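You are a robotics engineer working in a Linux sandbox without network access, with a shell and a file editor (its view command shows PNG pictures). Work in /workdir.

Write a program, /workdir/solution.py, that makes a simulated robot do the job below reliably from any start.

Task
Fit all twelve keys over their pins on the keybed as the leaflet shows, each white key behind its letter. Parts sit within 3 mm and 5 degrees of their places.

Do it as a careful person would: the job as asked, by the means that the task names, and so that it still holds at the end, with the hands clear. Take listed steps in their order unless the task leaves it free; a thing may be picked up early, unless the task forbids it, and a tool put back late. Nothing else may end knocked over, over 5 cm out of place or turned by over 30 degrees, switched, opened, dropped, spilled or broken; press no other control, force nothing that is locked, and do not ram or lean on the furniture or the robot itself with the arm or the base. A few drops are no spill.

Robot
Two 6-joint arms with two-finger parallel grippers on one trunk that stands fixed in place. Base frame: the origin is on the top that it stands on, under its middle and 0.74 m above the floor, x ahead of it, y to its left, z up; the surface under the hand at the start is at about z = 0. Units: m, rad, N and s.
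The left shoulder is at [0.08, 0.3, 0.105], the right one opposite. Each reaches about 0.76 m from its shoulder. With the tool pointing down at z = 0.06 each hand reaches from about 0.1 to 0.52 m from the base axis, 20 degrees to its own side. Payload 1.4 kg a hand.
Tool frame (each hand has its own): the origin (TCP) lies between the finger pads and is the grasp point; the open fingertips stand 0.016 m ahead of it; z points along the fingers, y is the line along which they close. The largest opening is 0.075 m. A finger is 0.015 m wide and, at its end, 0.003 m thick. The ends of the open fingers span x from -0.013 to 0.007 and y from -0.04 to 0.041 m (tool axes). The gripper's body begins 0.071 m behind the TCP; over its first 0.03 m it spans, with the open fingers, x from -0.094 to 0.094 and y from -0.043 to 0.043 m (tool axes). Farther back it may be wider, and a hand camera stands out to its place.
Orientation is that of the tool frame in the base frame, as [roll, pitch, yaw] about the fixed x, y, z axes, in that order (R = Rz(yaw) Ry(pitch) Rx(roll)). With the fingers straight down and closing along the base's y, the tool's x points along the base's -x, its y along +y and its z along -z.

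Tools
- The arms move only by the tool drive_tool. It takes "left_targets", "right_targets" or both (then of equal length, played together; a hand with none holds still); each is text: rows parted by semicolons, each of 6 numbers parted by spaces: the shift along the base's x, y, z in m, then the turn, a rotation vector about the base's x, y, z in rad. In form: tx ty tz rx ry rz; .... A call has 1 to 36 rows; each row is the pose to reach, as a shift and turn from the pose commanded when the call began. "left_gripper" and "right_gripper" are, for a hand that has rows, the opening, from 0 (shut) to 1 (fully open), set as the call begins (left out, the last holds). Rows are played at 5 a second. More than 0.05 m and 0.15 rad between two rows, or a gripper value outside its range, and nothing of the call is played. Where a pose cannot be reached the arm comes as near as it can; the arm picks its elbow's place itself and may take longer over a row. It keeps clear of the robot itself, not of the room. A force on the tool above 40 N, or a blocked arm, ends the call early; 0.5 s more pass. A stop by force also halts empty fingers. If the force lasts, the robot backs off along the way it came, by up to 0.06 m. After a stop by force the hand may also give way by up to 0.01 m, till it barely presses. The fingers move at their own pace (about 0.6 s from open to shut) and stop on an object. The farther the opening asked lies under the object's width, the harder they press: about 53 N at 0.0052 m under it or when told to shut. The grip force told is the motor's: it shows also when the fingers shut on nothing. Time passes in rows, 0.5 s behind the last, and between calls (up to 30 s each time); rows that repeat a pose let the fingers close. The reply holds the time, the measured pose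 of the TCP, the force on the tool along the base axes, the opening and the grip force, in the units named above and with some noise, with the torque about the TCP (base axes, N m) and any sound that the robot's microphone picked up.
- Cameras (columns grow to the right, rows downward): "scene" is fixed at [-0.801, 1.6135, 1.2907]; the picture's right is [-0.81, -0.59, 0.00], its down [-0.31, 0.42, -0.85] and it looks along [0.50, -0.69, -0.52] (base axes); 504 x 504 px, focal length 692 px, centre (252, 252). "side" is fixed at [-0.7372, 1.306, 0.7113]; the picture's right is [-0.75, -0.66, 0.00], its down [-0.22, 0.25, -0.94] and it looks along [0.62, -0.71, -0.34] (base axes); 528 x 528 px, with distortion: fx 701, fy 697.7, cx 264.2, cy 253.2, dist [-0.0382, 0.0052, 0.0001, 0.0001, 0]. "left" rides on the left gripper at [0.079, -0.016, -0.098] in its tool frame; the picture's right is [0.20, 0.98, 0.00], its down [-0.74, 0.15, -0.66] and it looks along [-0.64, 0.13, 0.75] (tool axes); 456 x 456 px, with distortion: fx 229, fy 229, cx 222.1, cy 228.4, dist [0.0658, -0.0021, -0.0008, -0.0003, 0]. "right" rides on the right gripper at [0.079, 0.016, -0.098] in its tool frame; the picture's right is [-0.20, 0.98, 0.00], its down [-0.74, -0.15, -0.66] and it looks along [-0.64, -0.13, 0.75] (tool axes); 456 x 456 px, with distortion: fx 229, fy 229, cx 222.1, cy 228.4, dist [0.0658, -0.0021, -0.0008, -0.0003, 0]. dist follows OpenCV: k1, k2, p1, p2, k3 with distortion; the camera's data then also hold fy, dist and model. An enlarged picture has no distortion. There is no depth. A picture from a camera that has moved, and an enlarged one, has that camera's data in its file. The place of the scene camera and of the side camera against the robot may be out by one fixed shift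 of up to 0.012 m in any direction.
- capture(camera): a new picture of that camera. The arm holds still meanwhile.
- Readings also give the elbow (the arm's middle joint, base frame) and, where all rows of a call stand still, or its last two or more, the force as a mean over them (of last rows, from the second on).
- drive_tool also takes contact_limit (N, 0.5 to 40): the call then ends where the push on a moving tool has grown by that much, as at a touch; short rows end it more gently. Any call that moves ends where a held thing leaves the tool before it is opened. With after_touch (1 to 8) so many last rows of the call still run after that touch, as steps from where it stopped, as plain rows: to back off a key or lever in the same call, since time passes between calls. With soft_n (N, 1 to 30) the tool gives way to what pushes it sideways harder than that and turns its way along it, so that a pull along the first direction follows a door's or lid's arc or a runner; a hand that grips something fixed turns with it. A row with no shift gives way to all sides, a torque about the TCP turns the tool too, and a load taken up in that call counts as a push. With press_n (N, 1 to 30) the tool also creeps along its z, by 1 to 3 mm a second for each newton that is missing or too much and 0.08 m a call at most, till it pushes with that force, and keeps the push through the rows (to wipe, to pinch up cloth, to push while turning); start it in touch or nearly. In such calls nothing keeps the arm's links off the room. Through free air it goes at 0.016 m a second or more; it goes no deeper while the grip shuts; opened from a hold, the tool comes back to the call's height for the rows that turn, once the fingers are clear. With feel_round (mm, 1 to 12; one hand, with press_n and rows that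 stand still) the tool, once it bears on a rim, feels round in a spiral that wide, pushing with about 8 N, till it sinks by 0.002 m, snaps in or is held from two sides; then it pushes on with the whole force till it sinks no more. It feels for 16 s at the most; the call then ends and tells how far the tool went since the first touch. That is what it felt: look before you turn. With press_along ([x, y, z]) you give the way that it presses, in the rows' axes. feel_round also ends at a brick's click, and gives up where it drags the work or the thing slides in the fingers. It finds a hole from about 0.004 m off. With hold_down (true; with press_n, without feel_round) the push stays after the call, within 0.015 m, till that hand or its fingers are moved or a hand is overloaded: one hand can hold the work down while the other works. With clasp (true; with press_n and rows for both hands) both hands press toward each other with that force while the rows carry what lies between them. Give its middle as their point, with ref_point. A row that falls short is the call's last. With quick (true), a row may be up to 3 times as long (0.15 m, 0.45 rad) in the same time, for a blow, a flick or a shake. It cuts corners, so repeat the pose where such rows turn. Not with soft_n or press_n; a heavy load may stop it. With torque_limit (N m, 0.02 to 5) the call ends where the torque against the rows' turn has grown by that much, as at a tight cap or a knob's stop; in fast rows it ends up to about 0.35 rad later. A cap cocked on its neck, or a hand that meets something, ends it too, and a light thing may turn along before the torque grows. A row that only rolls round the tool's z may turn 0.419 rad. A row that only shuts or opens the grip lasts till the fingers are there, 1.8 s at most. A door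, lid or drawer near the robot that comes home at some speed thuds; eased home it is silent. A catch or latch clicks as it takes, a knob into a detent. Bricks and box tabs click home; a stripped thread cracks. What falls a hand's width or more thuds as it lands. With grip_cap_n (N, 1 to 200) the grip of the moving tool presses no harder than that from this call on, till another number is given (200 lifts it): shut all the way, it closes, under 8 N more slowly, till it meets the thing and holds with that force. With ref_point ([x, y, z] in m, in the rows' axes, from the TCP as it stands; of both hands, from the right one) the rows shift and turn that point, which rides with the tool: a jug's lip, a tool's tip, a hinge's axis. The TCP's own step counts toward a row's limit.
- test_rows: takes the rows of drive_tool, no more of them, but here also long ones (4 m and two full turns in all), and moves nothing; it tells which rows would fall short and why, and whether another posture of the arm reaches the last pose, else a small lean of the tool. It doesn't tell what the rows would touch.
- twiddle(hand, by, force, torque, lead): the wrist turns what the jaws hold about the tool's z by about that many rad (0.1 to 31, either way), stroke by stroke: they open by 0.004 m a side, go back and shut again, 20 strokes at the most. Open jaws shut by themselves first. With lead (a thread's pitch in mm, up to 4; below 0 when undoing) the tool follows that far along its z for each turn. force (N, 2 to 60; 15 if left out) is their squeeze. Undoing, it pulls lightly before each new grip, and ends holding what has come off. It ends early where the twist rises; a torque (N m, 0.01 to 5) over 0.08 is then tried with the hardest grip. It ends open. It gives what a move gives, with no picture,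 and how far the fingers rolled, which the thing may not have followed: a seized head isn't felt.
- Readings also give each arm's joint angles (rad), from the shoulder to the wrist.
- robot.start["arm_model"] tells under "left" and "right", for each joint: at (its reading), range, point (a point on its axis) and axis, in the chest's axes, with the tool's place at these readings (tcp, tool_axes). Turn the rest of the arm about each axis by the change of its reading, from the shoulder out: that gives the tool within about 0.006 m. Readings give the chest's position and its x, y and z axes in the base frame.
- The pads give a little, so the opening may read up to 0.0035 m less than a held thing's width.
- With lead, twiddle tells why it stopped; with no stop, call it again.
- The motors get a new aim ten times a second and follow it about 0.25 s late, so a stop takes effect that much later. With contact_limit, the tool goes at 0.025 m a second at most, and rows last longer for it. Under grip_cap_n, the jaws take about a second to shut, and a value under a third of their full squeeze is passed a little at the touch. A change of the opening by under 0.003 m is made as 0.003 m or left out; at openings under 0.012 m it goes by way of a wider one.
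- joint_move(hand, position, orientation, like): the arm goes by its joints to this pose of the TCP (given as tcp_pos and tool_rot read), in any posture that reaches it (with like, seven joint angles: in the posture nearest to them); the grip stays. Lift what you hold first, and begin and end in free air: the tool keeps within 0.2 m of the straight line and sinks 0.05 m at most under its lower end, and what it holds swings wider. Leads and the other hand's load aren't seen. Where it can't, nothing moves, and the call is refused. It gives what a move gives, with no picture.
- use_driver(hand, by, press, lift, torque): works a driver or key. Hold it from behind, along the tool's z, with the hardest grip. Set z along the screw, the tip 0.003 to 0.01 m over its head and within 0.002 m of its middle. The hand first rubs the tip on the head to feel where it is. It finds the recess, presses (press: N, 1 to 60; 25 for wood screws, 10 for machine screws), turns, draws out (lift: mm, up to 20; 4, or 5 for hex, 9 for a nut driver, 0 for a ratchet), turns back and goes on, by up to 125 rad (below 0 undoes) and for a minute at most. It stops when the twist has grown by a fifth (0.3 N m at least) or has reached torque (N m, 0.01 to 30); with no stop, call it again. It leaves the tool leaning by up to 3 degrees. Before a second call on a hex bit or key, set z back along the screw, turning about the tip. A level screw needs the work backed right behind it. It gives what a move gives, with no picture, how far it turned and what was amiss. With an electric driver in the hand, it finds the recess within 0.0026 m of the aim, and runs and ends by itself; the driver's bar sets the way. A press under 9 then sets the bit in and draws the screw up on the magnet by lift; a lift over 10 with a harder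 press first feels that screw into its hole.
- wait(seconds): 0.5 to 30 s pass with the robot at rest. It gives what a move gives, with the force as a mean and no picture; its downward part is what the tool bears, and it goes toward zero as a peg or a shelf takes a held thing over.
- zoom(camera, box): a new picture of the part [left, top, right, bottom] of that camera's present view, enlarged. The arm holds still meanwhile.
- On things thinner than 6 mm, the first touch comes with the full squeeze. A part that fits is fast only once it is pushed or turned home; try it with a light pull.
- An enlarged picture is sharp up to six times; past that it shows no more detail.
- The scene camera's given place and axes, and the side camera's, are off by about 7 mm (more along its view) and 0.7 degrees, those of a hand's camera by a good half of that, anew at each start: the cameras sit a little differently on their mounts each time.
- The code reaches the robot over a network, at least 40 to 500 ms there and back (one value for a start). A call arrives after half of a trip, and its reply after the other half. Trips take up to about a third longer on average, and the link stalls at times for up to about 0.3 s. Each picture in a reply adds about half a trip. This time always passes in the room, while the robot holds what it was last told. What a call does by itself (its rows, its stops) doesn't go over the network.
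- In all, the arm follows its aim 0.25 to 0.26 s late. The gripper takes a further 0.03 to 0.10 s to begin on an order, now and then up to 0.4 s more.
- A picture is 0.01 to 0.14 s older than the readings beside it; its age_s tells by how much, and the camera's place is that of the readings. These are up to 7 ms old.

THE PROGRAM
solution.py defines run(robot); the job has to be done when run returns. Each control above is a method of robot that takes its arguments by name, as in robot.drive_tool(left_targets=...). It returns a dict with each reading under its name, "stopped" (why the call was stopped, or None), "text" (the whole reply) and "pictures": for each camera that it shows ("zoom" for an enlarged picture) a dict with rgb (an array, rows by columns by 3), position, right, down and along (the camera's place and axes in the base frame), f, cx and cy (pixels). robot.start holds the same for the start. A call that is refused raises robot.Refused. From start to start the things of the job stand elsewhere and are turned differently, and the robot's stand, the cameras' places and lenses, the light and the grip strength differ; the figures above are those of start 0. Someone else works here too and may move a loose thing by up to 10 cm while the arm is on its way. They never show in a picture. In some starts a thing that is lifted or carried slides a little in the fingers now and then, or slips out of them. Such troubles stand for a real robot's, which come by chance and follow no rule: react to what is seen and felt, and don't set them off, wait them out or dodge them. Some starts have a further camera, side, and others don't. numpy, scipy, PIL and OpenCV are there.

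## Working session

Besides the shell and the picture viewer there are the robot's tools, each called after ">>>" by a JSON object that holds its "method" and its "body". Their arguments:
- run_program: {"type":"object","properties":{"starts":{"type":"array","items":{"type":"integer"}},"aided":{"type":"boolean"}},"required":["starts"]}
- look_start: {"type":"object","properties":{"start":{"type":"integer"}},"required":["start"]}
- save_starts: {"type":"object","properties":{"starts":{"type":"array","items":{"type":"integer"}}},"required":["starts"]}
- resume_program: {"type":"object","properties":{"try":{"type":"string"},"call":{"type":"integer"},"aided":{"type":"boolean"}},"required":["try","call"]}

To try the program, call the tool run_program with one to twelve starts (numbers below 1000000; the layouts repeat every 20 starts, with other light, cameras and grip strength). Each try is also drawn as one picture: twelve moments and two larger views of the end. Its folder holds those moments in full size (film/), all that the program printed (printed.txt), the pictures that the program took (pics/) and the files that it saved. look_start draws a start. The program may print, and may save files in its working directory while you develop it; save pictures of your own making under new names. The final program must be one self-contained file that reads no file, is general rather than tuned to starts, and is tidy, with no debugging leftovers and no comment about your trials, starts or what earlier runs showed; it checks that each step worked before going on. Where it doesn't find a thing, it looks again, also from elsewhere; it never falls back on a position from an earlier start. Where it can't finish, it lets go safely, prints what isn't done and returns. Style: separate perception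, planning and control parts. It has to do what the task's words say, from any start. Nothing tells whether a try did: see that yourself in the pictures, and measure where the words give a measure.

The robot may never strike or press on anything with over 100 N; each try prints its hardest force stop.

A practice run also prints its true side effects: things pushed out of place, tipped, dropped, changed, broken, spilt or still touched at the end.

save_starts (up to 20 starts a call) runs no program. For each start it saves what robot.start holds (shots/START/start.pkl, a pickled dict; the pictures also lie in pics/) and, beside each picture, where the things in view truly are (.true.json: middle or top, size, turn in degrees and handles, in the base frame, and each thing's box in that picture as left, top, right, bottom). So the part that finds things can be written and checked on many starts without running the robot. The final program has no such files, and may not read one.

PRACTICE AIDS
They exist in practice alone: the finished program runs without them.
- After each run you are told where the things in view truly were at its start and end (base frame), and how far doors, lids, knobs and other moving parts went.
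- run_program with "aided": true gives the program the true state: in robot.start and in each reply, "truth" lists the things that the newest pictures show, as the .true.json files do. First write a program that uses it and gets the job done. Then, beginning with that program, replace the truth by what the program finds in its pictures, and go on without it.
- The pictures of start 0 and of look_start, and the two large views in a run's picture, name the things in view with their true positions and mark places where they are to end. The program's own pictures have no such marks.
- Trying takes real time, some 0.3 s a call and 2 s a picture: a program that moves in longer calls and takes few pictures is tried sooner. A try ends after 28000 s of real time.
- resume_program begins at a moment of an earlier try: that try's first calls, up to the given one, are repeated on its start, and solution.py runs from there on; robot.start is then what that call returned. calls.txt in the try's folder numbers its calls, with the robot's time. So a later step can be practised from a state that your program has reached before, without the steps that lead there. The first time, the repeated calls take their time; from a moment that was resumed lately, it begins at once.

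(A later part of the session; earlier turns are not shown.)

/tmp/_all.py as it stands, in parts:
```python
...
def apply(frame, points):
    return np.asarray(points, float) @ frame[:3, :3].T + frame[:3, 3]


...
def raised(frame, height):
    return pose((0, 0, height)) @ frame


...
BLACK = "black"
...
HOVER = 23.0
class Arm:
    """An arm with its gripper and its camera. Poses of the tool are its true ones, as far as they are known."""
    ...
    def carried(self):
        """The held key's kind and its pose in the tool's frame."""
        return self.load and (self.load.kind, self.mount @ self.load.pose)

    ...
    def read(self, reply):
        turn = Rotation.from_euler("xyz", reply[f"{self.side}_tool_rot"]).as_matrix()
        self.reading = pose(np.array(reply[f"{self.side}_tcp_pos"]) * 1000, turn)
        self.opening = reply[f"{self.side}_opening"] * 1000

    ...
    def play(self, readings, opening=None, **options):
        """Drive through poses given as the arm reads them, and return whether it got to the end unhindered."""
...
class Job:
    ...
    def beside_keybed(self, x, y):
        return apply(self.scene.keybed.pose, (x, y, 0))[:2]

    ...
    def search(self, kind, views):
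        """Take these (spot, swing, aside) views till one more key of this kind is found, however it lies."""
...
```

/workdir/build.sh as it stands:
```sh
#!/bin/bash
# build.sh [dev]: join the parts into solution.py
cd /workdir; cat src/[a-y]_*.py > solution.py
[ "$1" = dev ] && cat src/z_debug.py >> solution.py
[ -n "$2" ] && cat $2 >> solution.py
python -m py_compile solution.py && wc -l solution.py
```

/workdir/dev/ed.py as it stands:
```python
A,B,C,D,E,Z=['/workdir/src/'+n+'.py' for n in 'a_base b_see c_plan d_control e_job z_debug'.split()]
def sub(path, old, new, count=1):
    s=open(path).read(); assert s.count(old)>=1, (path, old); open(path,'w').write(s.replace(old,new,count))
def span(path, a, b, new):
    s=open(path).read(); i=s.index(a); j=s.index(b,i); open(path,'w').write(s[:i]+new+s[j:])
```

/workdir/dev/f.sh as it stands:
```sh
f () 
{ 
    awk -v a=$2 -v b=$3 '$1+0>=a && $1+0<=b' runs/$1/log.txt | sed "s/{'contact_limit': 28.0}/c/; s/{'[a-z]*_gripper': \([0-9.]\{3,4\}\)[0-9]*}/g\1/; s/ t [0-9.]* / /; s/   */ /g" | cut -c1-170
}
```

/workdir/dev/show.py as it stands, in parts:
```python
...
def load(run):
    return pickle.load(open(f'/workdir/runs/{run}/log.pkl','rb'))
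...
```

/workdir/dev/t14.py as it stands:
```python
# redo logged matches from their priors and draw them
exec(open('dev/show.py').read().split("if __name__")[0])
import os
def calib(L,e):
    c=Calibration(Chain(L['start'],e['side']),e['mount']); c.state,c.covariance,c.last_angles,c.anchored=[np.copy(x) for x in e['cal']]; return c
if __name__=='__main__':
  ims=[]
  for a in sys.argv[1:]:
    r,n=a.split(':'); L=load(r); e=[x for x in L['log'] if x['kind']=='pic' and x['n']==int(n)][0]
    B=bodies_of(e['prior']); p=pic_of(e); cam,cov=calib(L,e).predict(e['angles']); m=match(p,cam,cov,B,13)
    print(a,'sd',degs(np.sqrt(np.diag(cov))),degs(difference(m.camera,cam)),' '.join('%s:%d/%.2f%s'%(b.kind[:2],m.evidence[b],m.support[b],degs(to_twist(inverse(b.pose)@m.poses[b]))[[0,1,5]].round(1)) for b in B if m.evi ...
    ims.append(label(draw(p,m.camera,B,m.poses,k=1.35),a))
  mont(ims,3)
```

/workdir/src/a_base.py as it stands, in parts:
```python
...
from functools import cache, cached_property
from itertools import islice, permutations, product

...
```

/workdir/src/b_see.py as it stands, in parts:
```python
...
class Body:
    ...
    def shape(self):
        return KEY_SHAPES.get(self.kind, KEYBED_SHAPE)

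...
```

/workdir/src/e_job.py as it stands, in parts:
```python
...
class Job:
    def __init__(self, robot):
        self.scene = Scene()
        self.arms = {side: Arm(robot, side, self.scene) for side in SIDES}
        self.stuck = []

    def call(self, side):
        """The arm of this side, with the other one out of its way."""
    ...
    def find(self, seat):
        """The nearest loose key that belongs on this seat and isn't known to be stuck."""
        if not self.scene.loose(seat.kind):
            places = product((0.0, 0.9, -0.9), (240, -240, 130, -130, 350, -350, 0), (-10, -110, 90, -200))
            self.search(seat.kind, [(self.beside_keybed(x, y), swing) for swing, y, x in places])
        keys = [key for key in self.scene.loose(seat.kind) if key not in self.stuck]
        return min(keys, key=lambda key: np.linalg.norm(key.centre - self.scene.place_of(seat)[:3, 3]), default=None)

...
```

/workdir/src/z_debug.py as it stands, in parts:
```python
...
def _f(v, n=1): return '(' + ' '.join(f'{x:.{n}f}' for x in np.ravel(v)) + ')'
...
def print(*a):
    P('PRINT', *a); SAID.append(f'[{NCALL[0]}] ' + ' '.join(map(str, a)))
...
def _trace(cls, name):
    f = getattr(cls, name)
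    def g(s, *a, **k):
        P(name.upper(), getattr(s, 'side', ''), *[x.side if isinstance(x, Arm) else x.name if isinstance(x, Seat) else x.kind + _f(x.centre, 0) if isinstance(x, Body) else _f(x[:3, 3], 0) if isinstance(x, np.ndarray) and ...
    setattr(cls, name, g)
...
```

View /workdir/runs/020_start208/film.png

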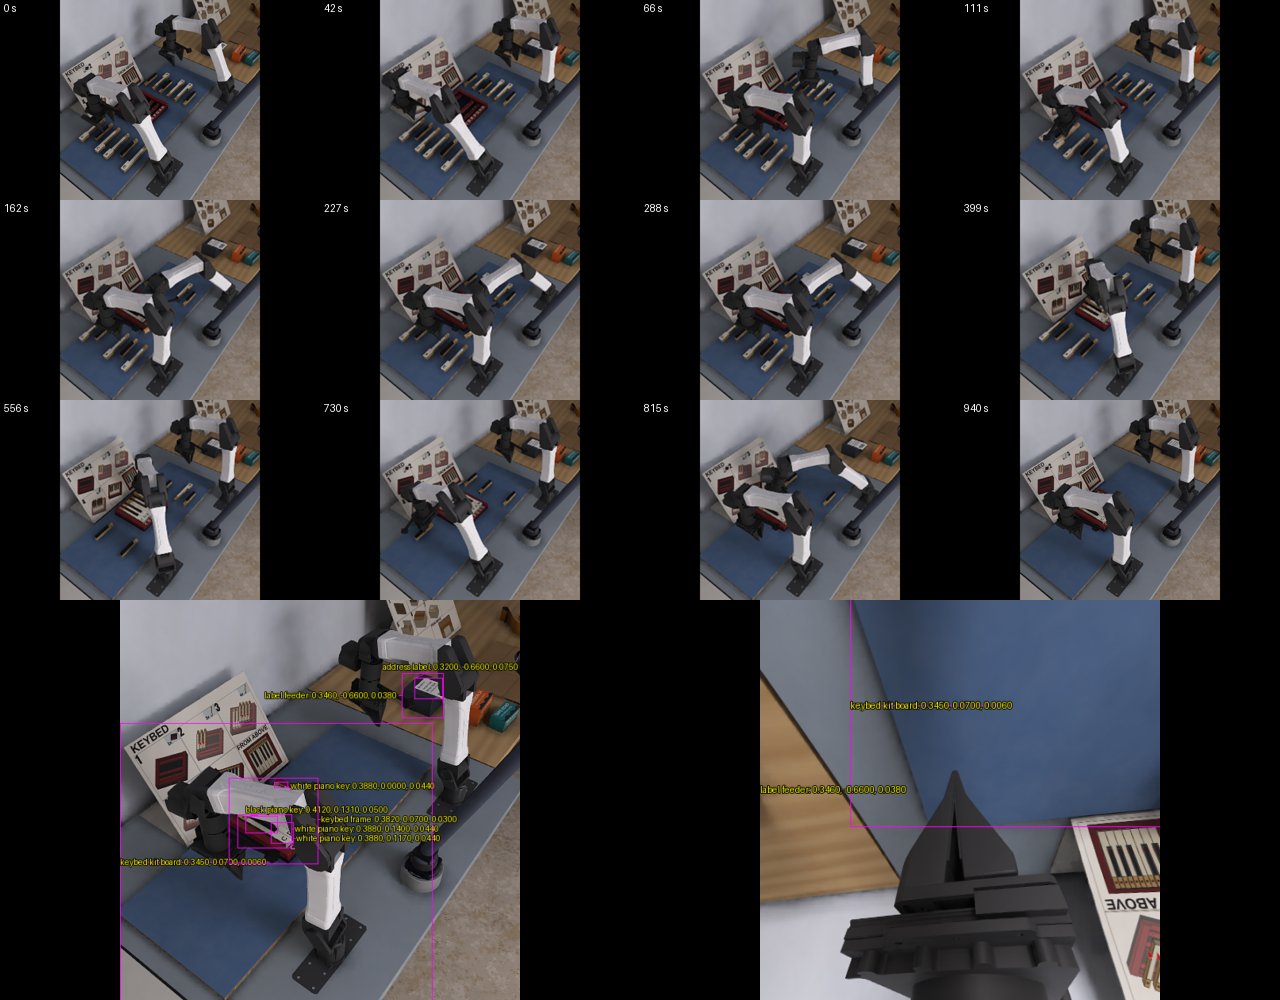

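```bash
cd /workdir; for r in runs/0{07,08,09,10,13,14,15,16,20}_*; do [ -f $r/log.txt ] || continue; grep -q DROP $r/log.txt && continue; grep -B1 "PRINT.*slipped" $r/log.txt | sed "s|^|$r |" | cut -c1-190; done; echo; for r in runs/0{13,14,15,16,20}_*; do grep -q DROP $r/log.txt && continue; grep -H "PRINT \(slid\|gripped\)" $r/log.txt | cut -c1-150; done
```

```text
runs/014_start15  138    drive l 7 (0.3 0.3 41.9 -0.1 0.0 0.0)  F (2 0 -0) op 0.0 t 269.1 stopped in row 7 (left hand): the held thing left the tool; the commanded pose is now the measured o
runs/014_start15  138 PRINT Key G: the key has slipped from the fingers.
runs/014_start6   76    drive l 7 (-0.5 -0.2 45.8 0.1 -0.1 -0.1)  F (0 -0 0) op 0.0 t 134.0 stopped in row 5 (left hand): the held thing left the tool; the commanded pose is now the measured
runs/014_start6   76 PRINT Key D: the key has slipped from the fingers.
runs/020_start204  204    drive r 7 (-0.1 -0.2 42.2 0.0 0.1 0.0)  F (-0 0 0) op 0.0 t 386.3 stopped in row 6 (right hand): the held thing left the tool; the commanded pose is now the measure
runs/020_start204  204 PRINT Key B: the key has slipped from the fingers.
runs/020_start208  288    drive r 7 (-0.5 -0.2 42.3 0.1 0.0 -0.0)  F (1 -1 -0) op 0.0 t 584.6 stopped in row 6 (right hand): the held thing left the tool; the commanded pose is now the measu
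runs/020_start208  288 PRINT Key B: the key has slipped from the fingers.

runs/014_start13/log.txt:  75 PRINT gripped D (-4.9 -0.2 1.2 -4.9 0.7 1.3)
runs/014_start16/log.txt: 281 PRINT slid black (-0.3 -0.0 -1.1 -0.3 0.2 -1.8)
runs/015_start15/log.txt: 120 PRINT slid F (-1.8 0.6 1.6 -1.8 0.3 0.7)
runs/015_start15/log.txt: 122 PRINT slid F (1.6 -0.7 -1.4 1.6 -0.1 -0.6)
runs/015_start15/log.txt: 146 PRINT slid G (0.1 0.5 -2.8 0.2 -0.2 -1.2)
runs/015_start15/log.txt: 255 PRINT slid black (-0.1 -0.3 -2.5 -0.1 -0.3 -3.3)
runs/015_start20/log.txt: 162 PRINT gripped D (0.8 0.1 2.3 1.7 -0.3 17.2)
runs/015_start21/log.txt: 296 PRINT slid black (-4.6 -0.6 3.0 -3.9 -1.1 -7.5)
runs/015_start21/log.txt: 298 PRINT slid black (4.4 0.6 -4.0 5.1 0.9 6.8)
runs/015_start6/log.txt:  35 PRINT slid C (-0.0 0.1 -3.2 -0.0 0.1 -3.1)
runs/016_start25/log.txt:  79 PRINT gripped D (1.6 1.1 -11.0 1.7 0.6 -14.6)
runs/016_start25/log.txt:  97 PRINT gripped D (2.1 1.1 -9.6 2.2 1.3 -12.0)
runs/016_start25/log.txt: 114 PRINT gripped D (1.5 0.5 -13.5 1.5 1.1 -9.8)
runs/016_start25/log.txt: 378 PRINT gripped B (1.9 0.8 -15.9 1.9 0.9 -12.7)
runs/020_start201/log.txt: 390 PRINT gripped black (-2.0 0.7 -0.7 -2.0 0.6 -4.6)
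runs/020_start208/log.txt: 193 PRINT slid E (-0.4 -0.1 -4.2 -0.2 0.2 -9.8)
runs/020_start210/log.txt:  67 PRINT slid D (-0.5 -0.4 -0.3 -0.4 -0.7 -6.8)
```

```bash
cd /workdir
cat > /tmp/e.py <<'EOF'
exec(open('/workdir/dev/ed.py').read())
sub(E, '''            places = product((0.0, 0.9, -0.9), (240, -240, 130, -130, 350, -350, 0), (-10, -110, 90, -200))
            self.search(seat.kind, [(self.beside_keybed(x, y), swing) for swing, y, x in places])
''', '''            places, swing = product((240, -240, 130, -130, 350, -350, 0), (-10, -110, 90, -200)), next(self.swings)
            self.search(seat.kind, [(self.beside_keybed(x, y), swing) for y, x in places])
''')
sub(E, '''        self.stuck = []
''', '''        self.stuck = []
        self.swings = cycle((0.0, 0.9, -0.9))  # each search of the whole board looks from another side
''')
sub(A, 'from itertools import islice,', 'from itertools import cycle, islice,')
EOF
python /tmp/e.py
cat > exp/e10.py <<'EOF'

# experiment: let go of some keys while they hover over their pins, to practise the recovery
RNG = [None]; DROPPED = []; SEAT = [None]
_fill1 = Job.fill
def fill(s, seat):
    SEAT[0] = seat; return _fill1(s, seat)
Job.fill = fill
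_align1 = Arm.align
def align(s, place, height, frame):
    RNG[0] = RNG[0] or np.random.default_rng(int(np.asarray(s.robot.start['pictures']['left']['rgb']).sum()))
    if height < HOVER and SEAT[0] not in DROPPED:
        DROPPED.append(SEAT[0])
        if RNG[0].random() < (0.7 if s.load.kind == BLACK else 0.2):
            key = s.load; f = s.tool @ s.carried[1]; print('DROP', key.kind, _f(apply(f, key.shape.centre), 0)); s.load = None
            s.play([s.command] * 3, s.opening + 6); s.load = key
            s.play([raised(s.command, 5), raised(s.command, 10)] + [raised(s.command, 12)] * 3, 0)
    return _align1(s, place, height, frame)
Arm.align = align
_trace(Job, 'has_fallen_on')
EOF
./build.sh dev exp/e10.py
```

```text
1928 solution.py
```

>>> {"method": "run_program", "body": {"starts": [221,222,223,240], "aided": true}}

```text
start 221: the program ran to its end; ended at 3937 s after 1741 calls; force stops 1, the hardest at 40 N; side effects: none; picture: runs/021_start221/film.png
truly, at the start (base frame, m): white piano key middle [0.385, 0.318, 0.022], turned -180.0 degrees; white piano key middle [0.33, -0.178, 0.022], turned 0.0 degrees; white piano key middle [0.22, 0.318, 0.022], turned -180.0 degrees; white piano key middle [0.44, -0.178, 0.022], turned 0.0 degrees; white piano key middle [0.495, 0.318, 0.022], turned -180.0 degrees; white piano key middle [0.33, 0.318, 0.022], turned -180.0 degrees; white piano key middle [0.275, -0.178, 0.022], turned 0.0 degrees; black piano key middle [0.275, 0.293, 0.028], turned -180.0 degrees; black piano key middle [0.44, 0.293, 0.028], turned -180.0 degrees; black piano key middle [0.22, -0.153, 0.028], turned 0.0 degrees; black piano key middle [0.385, -0.153, 0.028], turned 0.0 degrees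; black piano key middle [0.495, -0.153, 0.028], turned 0.0 degrees; keybed frame middle [0.382, 0.07, 0.03], turned -90.0 degrees; keybed kit board middle [0.345, 0.07, 0.006], turned -90.0 degrees; keybed leaflet middle [0.63, 0.098, 0.133], turned -90.0 degrees; address label middle [0.32, -0.66, 0.075], turned -90.0 degrees
truly, at the end (base frame, m): white piano key middle [0.388, 0.14, 0.044], turned -90.0 degrees; white piano key middle [0.388, 0.117, 0.044], turned -90.0 degrees; white piano key middle [0.388, 0.093, 0.044], turned -90.0 degrees; white piano key middle [0.388, 0.07, 0.044], turned -90.0 degrees; white piano key middle [0.389, 0.046, 0.044], turned -90.0 degrees; white piano key middle [0.389, 0.023, 0.044], turned -90.0 degrees; white piano key middle [0.388, -0.001, 0.044], turned -90.0 degrees; black piano key middle [0.413, 0.131, 0.05], turned -90.0 degrees; black piano key middle [0.413, 0.102, 0.05], turned -90.0 degrees; black piano key middle [0.413, 0.034, 0.05], turned -90.0 degrees; black piano key middle [0.413, 0.062, 0.05], turned -90.0 degrees; black piano key middle [0.285, -0.008, 0.053], turned -90.0 degrees; keybed frame middle [0.383, 0.07, 0.03], turned -90.0 degrees; keybed kit board middle [0.345, 0.07, 0.006], turned -90.0 degrees; blue patch lead middle [0.255, 0.689, 0.003]; address label middle [0.32, -0.66, 0.075], turned -90.0 degrees
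63 messages [1741] Not done: the keys G sharp, A sharp aren't fitted.

start 222: the program ran to its end; ended at 834 s after 400 calls; force stops 0; side effects: none; picture: runs/021_start222/film.png
truly, at the start (base frame, m): white piano key middle [0.385, 0.318, 0.022], turned -180.0 degrees; white piano key middle [0.33, -0.178, 0.022], turned 0.0 degrees; white piano key middle [0.22, 0.318, 0.022], turned -180.0 degrees; white piano key middle [0.44, -0.178, 0.022], turned 0.0 degrees; white piano key middle [0.495, 0.318, 0.022], turned -180.0 degrees; white piano key middle [0.33, 0.318, 0.022], turned -180.0 degrees; white piano key middle [0.275, -0.178, 0.022], turned 0.0 degrees; black piano key middle [0.275, 0.293, 0.028], turned -180.0 degrees; black piano key middle [0.44, 0.293, 0.028], turned -180.0 degrees; black piano key middle [0.22, -0.153, 0.028], turned 0.0 degrees; black piano key middle [0.385, -0.153, 0.028], turned 0.0 degrees; black piano key middle [0.495, -0.153, 0.028], turned 0.0 degrees; keybed frame middle [0.382, 0.07, 0.03], turned -90.0 degrees; keybed kit board middle [0.345, 0.07, 0.006], turned -90.0 degrees; keybed leaflet middle [0.63, 0.07, 0.133], turned -90.0 degrees; address label middle [0.32, -0.66, 0.075], turned -90.0 degrees
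truly, at the end (base frame, m): white piano key middle [0.388, 0.141, 0.044], turned -90.0 degrees; white piano key middle [0.388, 0.117, 0.044], turned -90.0 degrees; white piano key middle [0.387, 0.094, 0.044], turned -90.0 degrees; white piano key middle [0.388, 0.07, 0.044], turned -90.0 degrees; white piano key middle [0.387, 0.046, 0.044], turned -90.0 degrees; white piano key middle [0.388, 0.023, 0.044], turned -90.0 degrees; white piano key middle [0.388, 0.0, 0.044], turned -90.0 degrees; black piano key middle [0.412, 0.131, 0.05], turned -90.0 degrees; black piano key middle [0.412, 0.103, 0.05], turned -90.0 degrees; black piano key middle [0.412, 0.035, 0.05], turned -90.0 degrees; black piano key middle [0.412, 0.061, 0.05], turned -90.0 degrees; black piano key middle [0.412, 0.008, 0.05], turned -90.0 degrees; keybed frame middle [0.382, 0.07, 0.03], turned -90.0 degrees; keybed kit board middle [0.345, 0.07, 0.006], turned -90.0 degrees; address label middle [0.32, -0.66, 0.075], turned -90.0 degrees; label feeder middle [0.346, -0.66, 0.038], turned -90.0 degrees
10 messages [400] All twelve keys are fitted.

start 223: the program ran to its end; ended at 1833 s after 564 calls; force stops 0; side effects: none; picture: runs/021_start223/film.png
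truly, at the start (base frame, m): white piano key middle [0.385, 0.318, 0.022], turned -180.0 degrees; white piano key middle [0.33, -0.178, 0.022], turned 0.0 degrees; white piano key middle [0.22, 0.318, 0.022], turned -180.0 degrees; white piano key middle [0.44, -0.178, 0.022], turned 0.0 degrees; white piano key middle [0.495, 0.318, 0.022], turned -180.0 degrees; white piano key middle [0.33, 0.318, 0.022], turned -180.0 degrees; white piano key middle [0.275, -0.178, 0.022], turned 0.0 degrees; black piano key middle [0.275, 0.293, 0.028], turned -180.0 degrees; black piano key middle [0.44, 0.293, 0.028], turned -180.0 degrees; black piano key middle [0.22, -0.153, 0.028], turned 0.0 degrees; black piano key middle [0.385, -0.153, 0.028], turned 0.0 degrees; black piano key middle [0.495, -0.153, 0.028], turned 0.0 degrees; keybed frame middle [0.382, 0.07, 0.03], turned -90.0 degrees; keybed kit board middle [0.345, 0.07, 0.006], turned -90.0 degrees; keybed leaflet middle [0.63, 0.07, 0.133], turned -90.0 degrees; address label middle [0.32, -0.66, 0.075], turned -90.0 degrees
truly, at the end (base frame, m): white piano key middle [0.388, 0.14, 0.044], turned -90.0 degrees; white piano key middle [0.388, 0.117, 0.044], turned -90.0 degrees; white piano key middle [0.387, 0.093, 0.044], turned -90.0 degrees; white piano key middle [0.387, 0.07, 0.044], turned -90.0 degrees; white piano key middle [0.387, 0.047, 0.044], turned -90.0 degrees; white piano key middle [0.388, 0.023, 0.044], turned -90.0 degrees; white piano key middle [0.388, -0.001, 0.044], turned -90.0 degrees; black piano key middle [0.412, 0.131, 0.05], turned -90.0 degrees; black piano key middle [0.412, 0.103, 0.05], turned -90.0 degrees; black piano key middle [0.412, 0.035, 0.05], turned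 -90.0 degrees; black piano key middle [0.412, 0.062, 0.05], turned -90.0 degrees; black piano key middle [0.412, 0.008, 0.05], turned -90.0 degrees; keybed frame middle [0.382, 0.07, 0.03], turned -90.0 degrees; keybed kit board middle [0.345, 0.07, 0.006], turned -90.0 degrees; address label middle [0.32, -0.66, 0.075], turned -90.0 degrees; label feeder middle [0.346, -0.66, 0.038], turned -90.0 degrees
12 messages [564] Not done: the keys A sharp aren't fitted.

start 240: the program ran to its end; ended at 913 s after 447 calls; force stops 0; side effects: none; picture: runs/021_start240/film.png
truly, at the start (base frame, m): white piano key middle [0.385, 0.368, 0.022], turned -180.0 degrees; white piano key middle [0.33, -0.128, 0.022], turned 0.0 degrees; white piano key middle [0.22, 0.368, 0.022], turned -180.0 degrees; white piano key middle [0.44, -0.128, 0.022], turned 0.0 degrees; white piano key middle [0.495, 0.368, 0.022], turned -180.0 degrees; white piano key middle [0.33, 0.368, 0.022], turned -180.0 degrees; white piano key middle [0.275, -0.128, 0.022], turned 0.0 degrees; black piano key middle [0.275, 0.343, 0.028], turned -180.0 degrees; black piano key middle [0.44, 0.343, 0.028], turned -180.0 degrees; black piano key middle [0.22, -0.103, 0.028], turned 0.0 degrees; black piano key middle [0.385, -0.103, 0.028], turned 0.0 degrees; black piano key middle [0.495, -0.103, 0.028], turned 0.0 degrees; keybed frame middle [0.382, 0.12, 0.03], turned -90.0 degrees; keybed kit board middle [0.345, 0.12, 0.006], turned -90.0 degrees; keybed leaflet middle [0.636, 0.131, 0.133], turned -89.0 degrees; address label middle [0.32, -0.61, 0.075], turned -90.0 degrees
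truly, at the end (base frame, m): white piano key middle [0.388, 0.191, 0.044], turned -90.0 degrees; white piano key middle [0.388, 0.167, 0.044], turned -90.0 degrees; white piano key middle [0.388, 0.143, 0.044], turned -90.0 degrees; white piano key middle [0.388, 0.12, 0.044], turned -90.0 degrees; white piano key middle [0.387, 0.096, 0.044], turned -90.0 degrees; white piano key middle [0.388, 0.073, 0.044], turned -90.0 degrees; white piano key middle [0.388, 0.049, 0.044], turned -90.0 degrees; black piano key middle [0.412, 0.182, 0.05], turned -90.0 degrees; black piano key middle [0.412, 0.153, 0.05], turned -90.0 degrees; black piano key middle [0.412, 0.085, 0.05], turned -90.0 degrees; black piano key middle [0.412, 0.112, 0.05], turned -89.0 degrees; black piano key middle [0.412, 0.058, 0.05], turned -90.0 degrees; keybed frame middle [0.382, 0.12, 0.03], turned -90.0 degrees; keybed kit board middle [0.345, 0.12, 0.006], turned -90.0 degrees; address label middle [0.32, -0.61, 0.075], turned -90.0 degrees; label feeder middle [0.346, -0.61, 0.038], turned -90.0 degrees
5 messages [447] All twelve keys are fitted.
```

```bash
cd /workdir; for s in 221 222 223 240; do echo == $s; grep -E "PRINT|HAS_FALLEN|holes off.*#|SEARCH" runs/021_start$s/log.txt | cut -c1-130 | sed 's/<itertools.*//' | head -48; done
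```

```text
== 221
  96 PRINT DROP D (400 88 55)
  98 PRINT Key D: the key has slipped from the fingers.
  98 HAS_FALLEN_ON  D
 144 PRINT DROP F (399 40 54)
 146 PRINT Key F: the key has slipped from the fingers.
 146 HAS_FALLEN_ON  F
 169 PRINT DROP G (400 17 55)
 171 PRINT Key G: the key has slipped from the fingers.
 171 HAS_FALLEN_ON  G
 253     holes off C# (0.09 0.23 -0.01) (0.09 0.27 -0.07) 46/97% 
 272 PRINT DROP black (424 74 59)
 274 PRINT Key D sharp: the key has slipped from the fingers.
 274 HAS_FALLEN_ON  D sharp
 282     holes off D# (0.02 -0.03 0.05) (0.02 -0.03 0.06) 52/97% 
 318 PRINT DROP black (425 32 62)
 320 PRINT Key F sharp: the key has slipped from the fingers.
 320 HAS_FALLEN_ON  F sharp
 328     holes off F# (-0.03 -0.13 0.08) (-0.03 -0.15 0.08) 49/95% 
 343 PRINT DROP black (424 6 61)
 345 PRINT Key G sharp: the key has slipped from the fingers.
 345 HAS_FALLEN_ON  G sharp
 351 HAS_FALLEN_ON  A sharp
 357 SEARCH  black 
 456 PRINT slid black (-2.8 -0.0 0.2 -2.3 0.0 -8.2)
 458 PRINT slid black (-1.2 -0.1 4.6 -1.2 -0.1 2.6)
 463 PRINT Key G sharp: the key doesn't go over its pins.
 466 PRINT gripped black (1.4 0.3 -0.2 1.7 0.2 5.8)
 470 SEARCH  black 
 526 PRINT Key G sharp: the key doesn't go over its pins.
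 587 PRINT Key G sharp: the key doesn't go over its pins.
 589 PRINT Key G sharp: the left arm didn't get through.
 592 PRINT gripped black (-10.3 -0.1 11.5 -5.8 0.4 -15.9)
 650 PRINT Key G sharp: the key doesn't go over its pins.
 653 PRINT gripped black (-10.0 0.3 14.0 -5.5 0.4 -13.4)
 657 SEARCH  black 
 665 PRINT Key G sharp: the key doesn't look as expected.
 691 PRINT Key G sharp: the left camera doesn't find the keybed.
 717 PRINT Key G sharp: the left camera doesn't find the keybed.
 743 PRINT Key G sharp: the left camera doesn't find the keybed.
 769 PRINT Key G sharp: the left camera doesn't find the keybed.
 795 PRINT Key A sharp: the left camera doesn't find the keybed.
 821 PRINT Key A sharp: the left camera doesn't find the keybed.
 847 PRINT Key A sharp: the left camera doesn't find the keybed.
 873 PRINT Key A sharp: the left camera doesn't find the keybed.
 899 PRINT Key A sharp: the left camera doesn't find the keybed.
 925 PRINT Key A sharp: the left camera doesn't find the keybed.
 951 PRINT Key A sharp: the left camera doesn't find the keybed.
 977 PRINT Key A sharp: the left camera doesn't find the keybed.
== 222
  49 PRINT DROP C (385 133 56)
  51 PRINT Key C: the key has slipped from the fingers.
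  51 HAS_FALLEN_ON  C
  59 SEARCH  black 
  76 SEARCH  B 
  92 PRINT slid D (0.0 -0.1 -2.4 0.0 -0.4 -1.2)
 194 PRINT DROP A (386 15 55)
 196 PRINT Key A: the key has slipped from the fingers.
 196 HAS_FALLEN_ON  A
 217 PRINT DROP B (386 -9 54)
 219 PRINT Key B: the key has slipped from the fingers.
 219 HAS_FALLEN_ON  B
 255     holes off C# (0.29 0.08 0.05) (0.29 0.10 -0.01) 58/87% 
 281     holes off D# (0.19 0.07 -0.03) (0.19 0.05 -0.13) 61/98% 
 327     holes off F# (-0.07 -0.11 -0.10) (-0.07 -0.20 -0.18) 59/98% 
 349     holes off G# (-0.27 -0.18 -0.07) (-0.27 -0.14 -0.11) 73/98% 
 362 PRINT slid black (-0.7 -0.5 0.4 -0.7 -0.7 -2.1)
 383 PRINT DROP black (410 2 60)
 385 PRINT Key A sharp: the key has slipped from the fingers.
 385 HAS_FALLEN_ON  A sharp
 394     holes off A# (-0.00 -0.08 0.66) (-0.00 -0.01 0.42) 57/79% 
 400 PRINT All twelve keys are fitted.
== 223
  47 PRINT DROP C (390 142 57)
  49 PRINT Key C: the key has slipped from the fingers.
  49 HAS_FALLEN_ON  C
 206 PRINT DROP A (392 25 54)
 208 PRINT Key A: the key has slipped from the fingers.
 208 HAS_FALLEN_ON  A
 258 PRINT DROP black (414 134 62)
 260 PRINT Key C sharp: the key has slipped from the fingers.
 260 HAS_FALLEN_ON  C sharp
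 268     holes off C# (-0.03 -0.01 -0.04) (-0.03 -0.02 -0.07) 51/97% 
 284 PRINT DROP black (414 106 60)
 286 PRINT Key D sharp: the key has slipped from the fingers.
 286 HAS_FALLEN_ON  D sharp
 294     holes off D# (-0.07 -0.10 -0.08) (-0.07 -0.16 -0.11) 54/97% 
 326 PRINT DROP black (416 65 60)
 328 PRINT Key F sharp: the key has slipped from the fingers.
 328 HAS_FALLEN_ON  F sharp
 336     holes off F# (0.47 -0.26 0.27) (0.46 -0.22 -0.48) 79/96% 
 361     holes off G# (0.22 -0.20 0.01) (0.22 -0.18 -0.09) 61/98% 
 380 PRINT DROP black (415 12 61)
 382 PRINT Key A sharp: the key has slipped from the fingers.
 382 HAS_FALLEN_ON  A sharp
 388 SEARCH  black 
 425 SEARCH  black 
 492 SEARCH  black 
 564 PRINT Not done: the keys A sharp aren't fitted.
== 240
 221 PRINT slid A (-1.5 0.1 -1.9 -1.5 -0.0 -1.1)
 297     holes off C# (0.31 0.14 0.01) (0.31 0.21 -0.06) 51/82% 
 317     holes off D# (-0.10 0.06 -0.06) (-0.10 0.12 -0.11) 65/98% 
 349 PRINT DROP black (407 112 61)
 351 PRINT Key F sharp: the key has slipped from the fingers.
 351 HAS_FALLEN_ON  F sharp
 359     holes off F# (-0.14 -0.19 -0.00) (-0.14 -0.17 -0.06) 53/97% 
 397     holes off G# (0.17 0.00 0.00) (0.17 0.00 -0.08) 72/98% 
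 431 PRINT DROP black (408 59 61)
 433 PRINT Key A sharp: the key has slipped from the fingers.
 433 HAS_FALLEN_ON  A sharp
 441     holes off A# (-0.02 -0.22 0.13) (-0.02 -0.27 0.13) 72/96% 
 447 PRINT All twelve keys are fitted.
```

```bash
cd /workdir; source dev/f.sh; f 021_start221 343 358 | grep -v drive; echo; f 021_start223 380 390| grep -v drive; echo; f 021_start222 49 80 | grep -v drive; cat dev/show.py
```

```text
 343 look r 3.3s (-0.8 -0.2 0.2 -0.0 -0.0 0.1) ke:712/0.98 *bl:54/0.95 hand (-56.3 -0.2 -21.5 -0.4 20.6 -0.3)
 343 at (-0.4 0.3 23.3) (-0.4 0.2 23.1)
 343 PRINT DROP black (424 6 61)
 345 PRINT Key G sharp: the key has slipped from the fingers.
 345 HAS_FALLEN_ON G sharp
 345 GO_AND_SEE left (424 5 38) -0.5
 348 look l 2.8s (-0.8 0.9 -0.7 -0.2 -0.0 -0.1) ke:784/0.97 bl:27/0.68 bl:60/0.95 
 348 GO_AND_SEE right (424 5 38) -0.5
 351 look r 3.5s (2.6 -0.2 1.6 -0.4 0.4 0.0) ke:799/0.94 bl:51/0.74 
 351 HAS_FALLEN_ON A sharp
 351 GO_AND_SEE left (424 -21 38) -0.5
 354 look l 2.4s (-0.7 0.4 -0.1 -0.0 -0.2 0.0) ke:464/0.89 bl:37/0.11 
 354 GO_AND_SEE right (424 -21 38) -0.5
 357 look r 5.2s (-0.3 0.1 -0.1 -0.1 0.1 0.1) ke:694/0.90 bl:37/0.07 
 357 SEARCH black <itertools.product object at 0x7fdae6e00bc0>
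 357 GO_AND_SEE left (425 6) 0.0 60

 380 look r 2.4s (-0.5 -0.1 0.1 -0.0 0.1 0.0) ke:562/0.96 bl:36/0.38 *bl:53/0.98 hand (-54.4 0.3 -19.0 0.5 20.7 0.0)
 380 at (-1.1 0.7 23.5) (-1.1 0.9 23.5)
 380 PRINT DROP black (415 12 61)
 382 PRINT Key A sharp: the key has slipped from the fingers.
 382 HAS_FALLEN_ON A sharp
 382 GO_AND_SEE left (416 11 38) -0.5
 385 look l 1.7s (0.8 -0.3 -0.0 -0.1 0.2 -0.2) ke:508/0.98 bl:67/0.87 
 385 GO_AND_SEE right (416 11 38) -0.5
 388 look r 3.6s (3.3 0.7 1.1 -0.3 0.1 -0.1) ke:724/0.92 bl:61/0.71 
 388 SEARCH black <itertools.product object at 0x7f7745704340>
 388 GO_AND_SEE left (417 12) 0.0 60

 49 look l 2.3s (0.1 -0.7 -0.3 0.0 0.0 0.1) ke:229/0.99 *C:109/0.99 hand (-71.6 -5.1 -17.8 0.0 8.3 0.0)
 49 at (0.6 -0.5 23.9) (0.6 0.2 23.7)
 49 PRINT DROP C (385 133 56)
 51 PRINT Key C: the key has slipped from the fingers.
 51 HAS_FALLEN_ON C
 51 GO_AND_SEE left (384 133 32) -0.5
 53 look l 1.8s (0.7 0.9 0.7 0.1 0.0 0.1) ke:683/0.98 C:148/0.96 
 53 GO_AND_SEE right (384 133 32) -0.5
 56 look r 2.9s (2.4 -2.1 -2.2 -0.4 -0.6 -0.1) ke:552/0.98 C:225/0.99 
 56 VERIFY C(384 133 32)
 56 GO_AND_SEE left (384 133 32) -0.5
 59 look l 1.8s (-0.1 0.4 -0.2 0.1 -0.0 0.0) ke:687/0.98 C:149/0.96 
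 59 holes off C (-0.11 0.66 -0.01) (-0.11 0.80 0.12) 149/96% 
 59 SEARCH black <itertools.product object at 0x7fa29cae9b00>
 59 GO_AND_SEE left (268 315) 0.0 60
 61 look l 5.4s (-0.4 -1.3 -1.6 -0.5 -0.7 -0.3) ke:62/0.93 A:163/0.98 E:186/0.99 bl:117/0.99 +bl:125/0.99 
 61 FILL D
 61 PLAN 8.1s right face 0 station 66 bite 10.0 pitch 8 play 20 stopover 
 62 PICK right D(330 -186 10) 
 62 REACH_ROUND right D(330 -186 10) 
 64 look r 2.7s (-0.9 1.3 1.6 0.3 0.2 -0.1) D:218/0.99 GONE ['B'] 
 66 look r 2.0s (0.4 0.3 -0.5 -0.0 -0.1 -0.0) D:189/0.99 
 69 look r 1.7s (0.2 0.6 -0.1 -0.1 -0.1 -0.0) *D:108/0.99 hand (-71.5 0.7 -15.1 -0.4 8.7 -0.3)
 69 LAY_DOWN right (218 41 0)
 72 look r 2.1s (0.7 -1.6 -2.0 -0.5 0.1 -0.0) ke:414/0.97 *D:107/0.99 hand (-71.5 0.6 -15.1 -0.5 8.7 -0.3)
 73 RELEASE right 16
 76 look r 1.5s (-0.0 0.6 -1.1 -0.1 -0.2 -0.1) ke:308/0.99 D:212/0.99 
 76 SEARCH B <itertools.product object at 0x7fa29cbe9840>
 76 GO_AND_SEE right (268 -185) 0.0 60
 79 look r 3.6s (1.0 1.1 1.5 0.3 -0.1 0.2) ke:213/0.99 bl:105/0.97 D:141/0.97 bl:89/0.99 F:166/0.99 bl:23/0.95 
 79 GO_AND_SEE right (268 -185) 0.0 -60
# show.py RUN n1 n2 ... : overlays of logged looks
exec(open('/workdir/dev/lib.py').read())
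def load(run):
    return pickle.load(open(f'/workdir/runs/{run}/log.pkl','rb'))
def pic_of(e):
    p=Picture({**e['shot'],'rgb':cv2.imdecode(e['shot']['rgb'],1)},e.get('gain',1.4)); p.hide_gripper(e['mount'],e['op']); return p
def bodies_of(rows): return [Body(k,p,next((x for x in (FIXED,ON_BOARD,ON_PINS,OVER_PINS,IN_FINGERS,GRIPPED,ASKEW,ANYHOW,OFFERED) if np.allclose(x,s)),s),next((x for x in SEATS if x.name==n),None),*h) for k,p,s,n,*h in rows]
if __name__=='__main__':
    import os
    L=load(sys.argv[1]); E={e['n']:e for e in L['log'] if e['kind']=='pic'}; ims=[]
    k=float(os.environ.get('K',1.3)); box=[int(v) for v in os.environ.get('BOX','0 0 456 310').split()]
    for a in sys.argv[2:]:
        e=E[int(a)]; im=draw(pic_of(e),e['cam'],[] if os.environ.get('RAW') else bodies_of(e['bodies']),k=k,rows=456)
        ims.append(label(im[int(box[1]*k):int(box[3]*k),int(box[0]*k):int(box[2]*k)],a))
    mont(ims,min(len(ims),int(1850/ims[0].shape[1])))
```

```bash
cd /workdir; export OMP_NUM_THREADS=1 OPENBLAS_NUM_THREADS=1; K=2 python dev/show.py 021_start221 348 351; cp pics/m.png pics/m1.png; K=2 python dev/show.py 021_start223 385 388; python - <<'EOF'
import cv2, numpy as np
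a,b=cv2.imread('/workdir/pics/m1.png'),cv2.imread('/workdir/pics/m.png'); cv2.imwrite('/workdir/pics/m.png',np.vstack([a,b]))
EOF
cat dev/t32.py
```

```text
# is an empty seat taken for a filled one? use the inspection views
exec(open('dev/t14.py').read().split("if __name__=='__main__':\n  ims")[0])
for r in sys.argv[1:]:
    L=load(r); out=[]
    for e in L['log']:
        if e['kind']!='pic' or len(e['focus'])<5: continue
        B=bodies_of(e['prior']); p=pic_of(e); cam,cov=calib(L,e).predict(e['angles']); s=''
        for seat in SEATS:
            if any(b.seat is seat for b in B): continue
            k=Body(seat.kind,B[0].pose@seat.pose,ON_PINS,seat); m=match(p,cam,cov,B+[k],13); refit(p,m,k)
            s+=' %s:%d/%.2f%s'%(seat.name[:3],m.evidence[k],m.support[k],'!HOME' if is_home(m,k) else '!over' if m.confirms(k) and is_over_pins(k.kind,m.poses[k],k.pose) else '')
        if s: print(r,e['n'],e['side'][0],s,flush=True)
```

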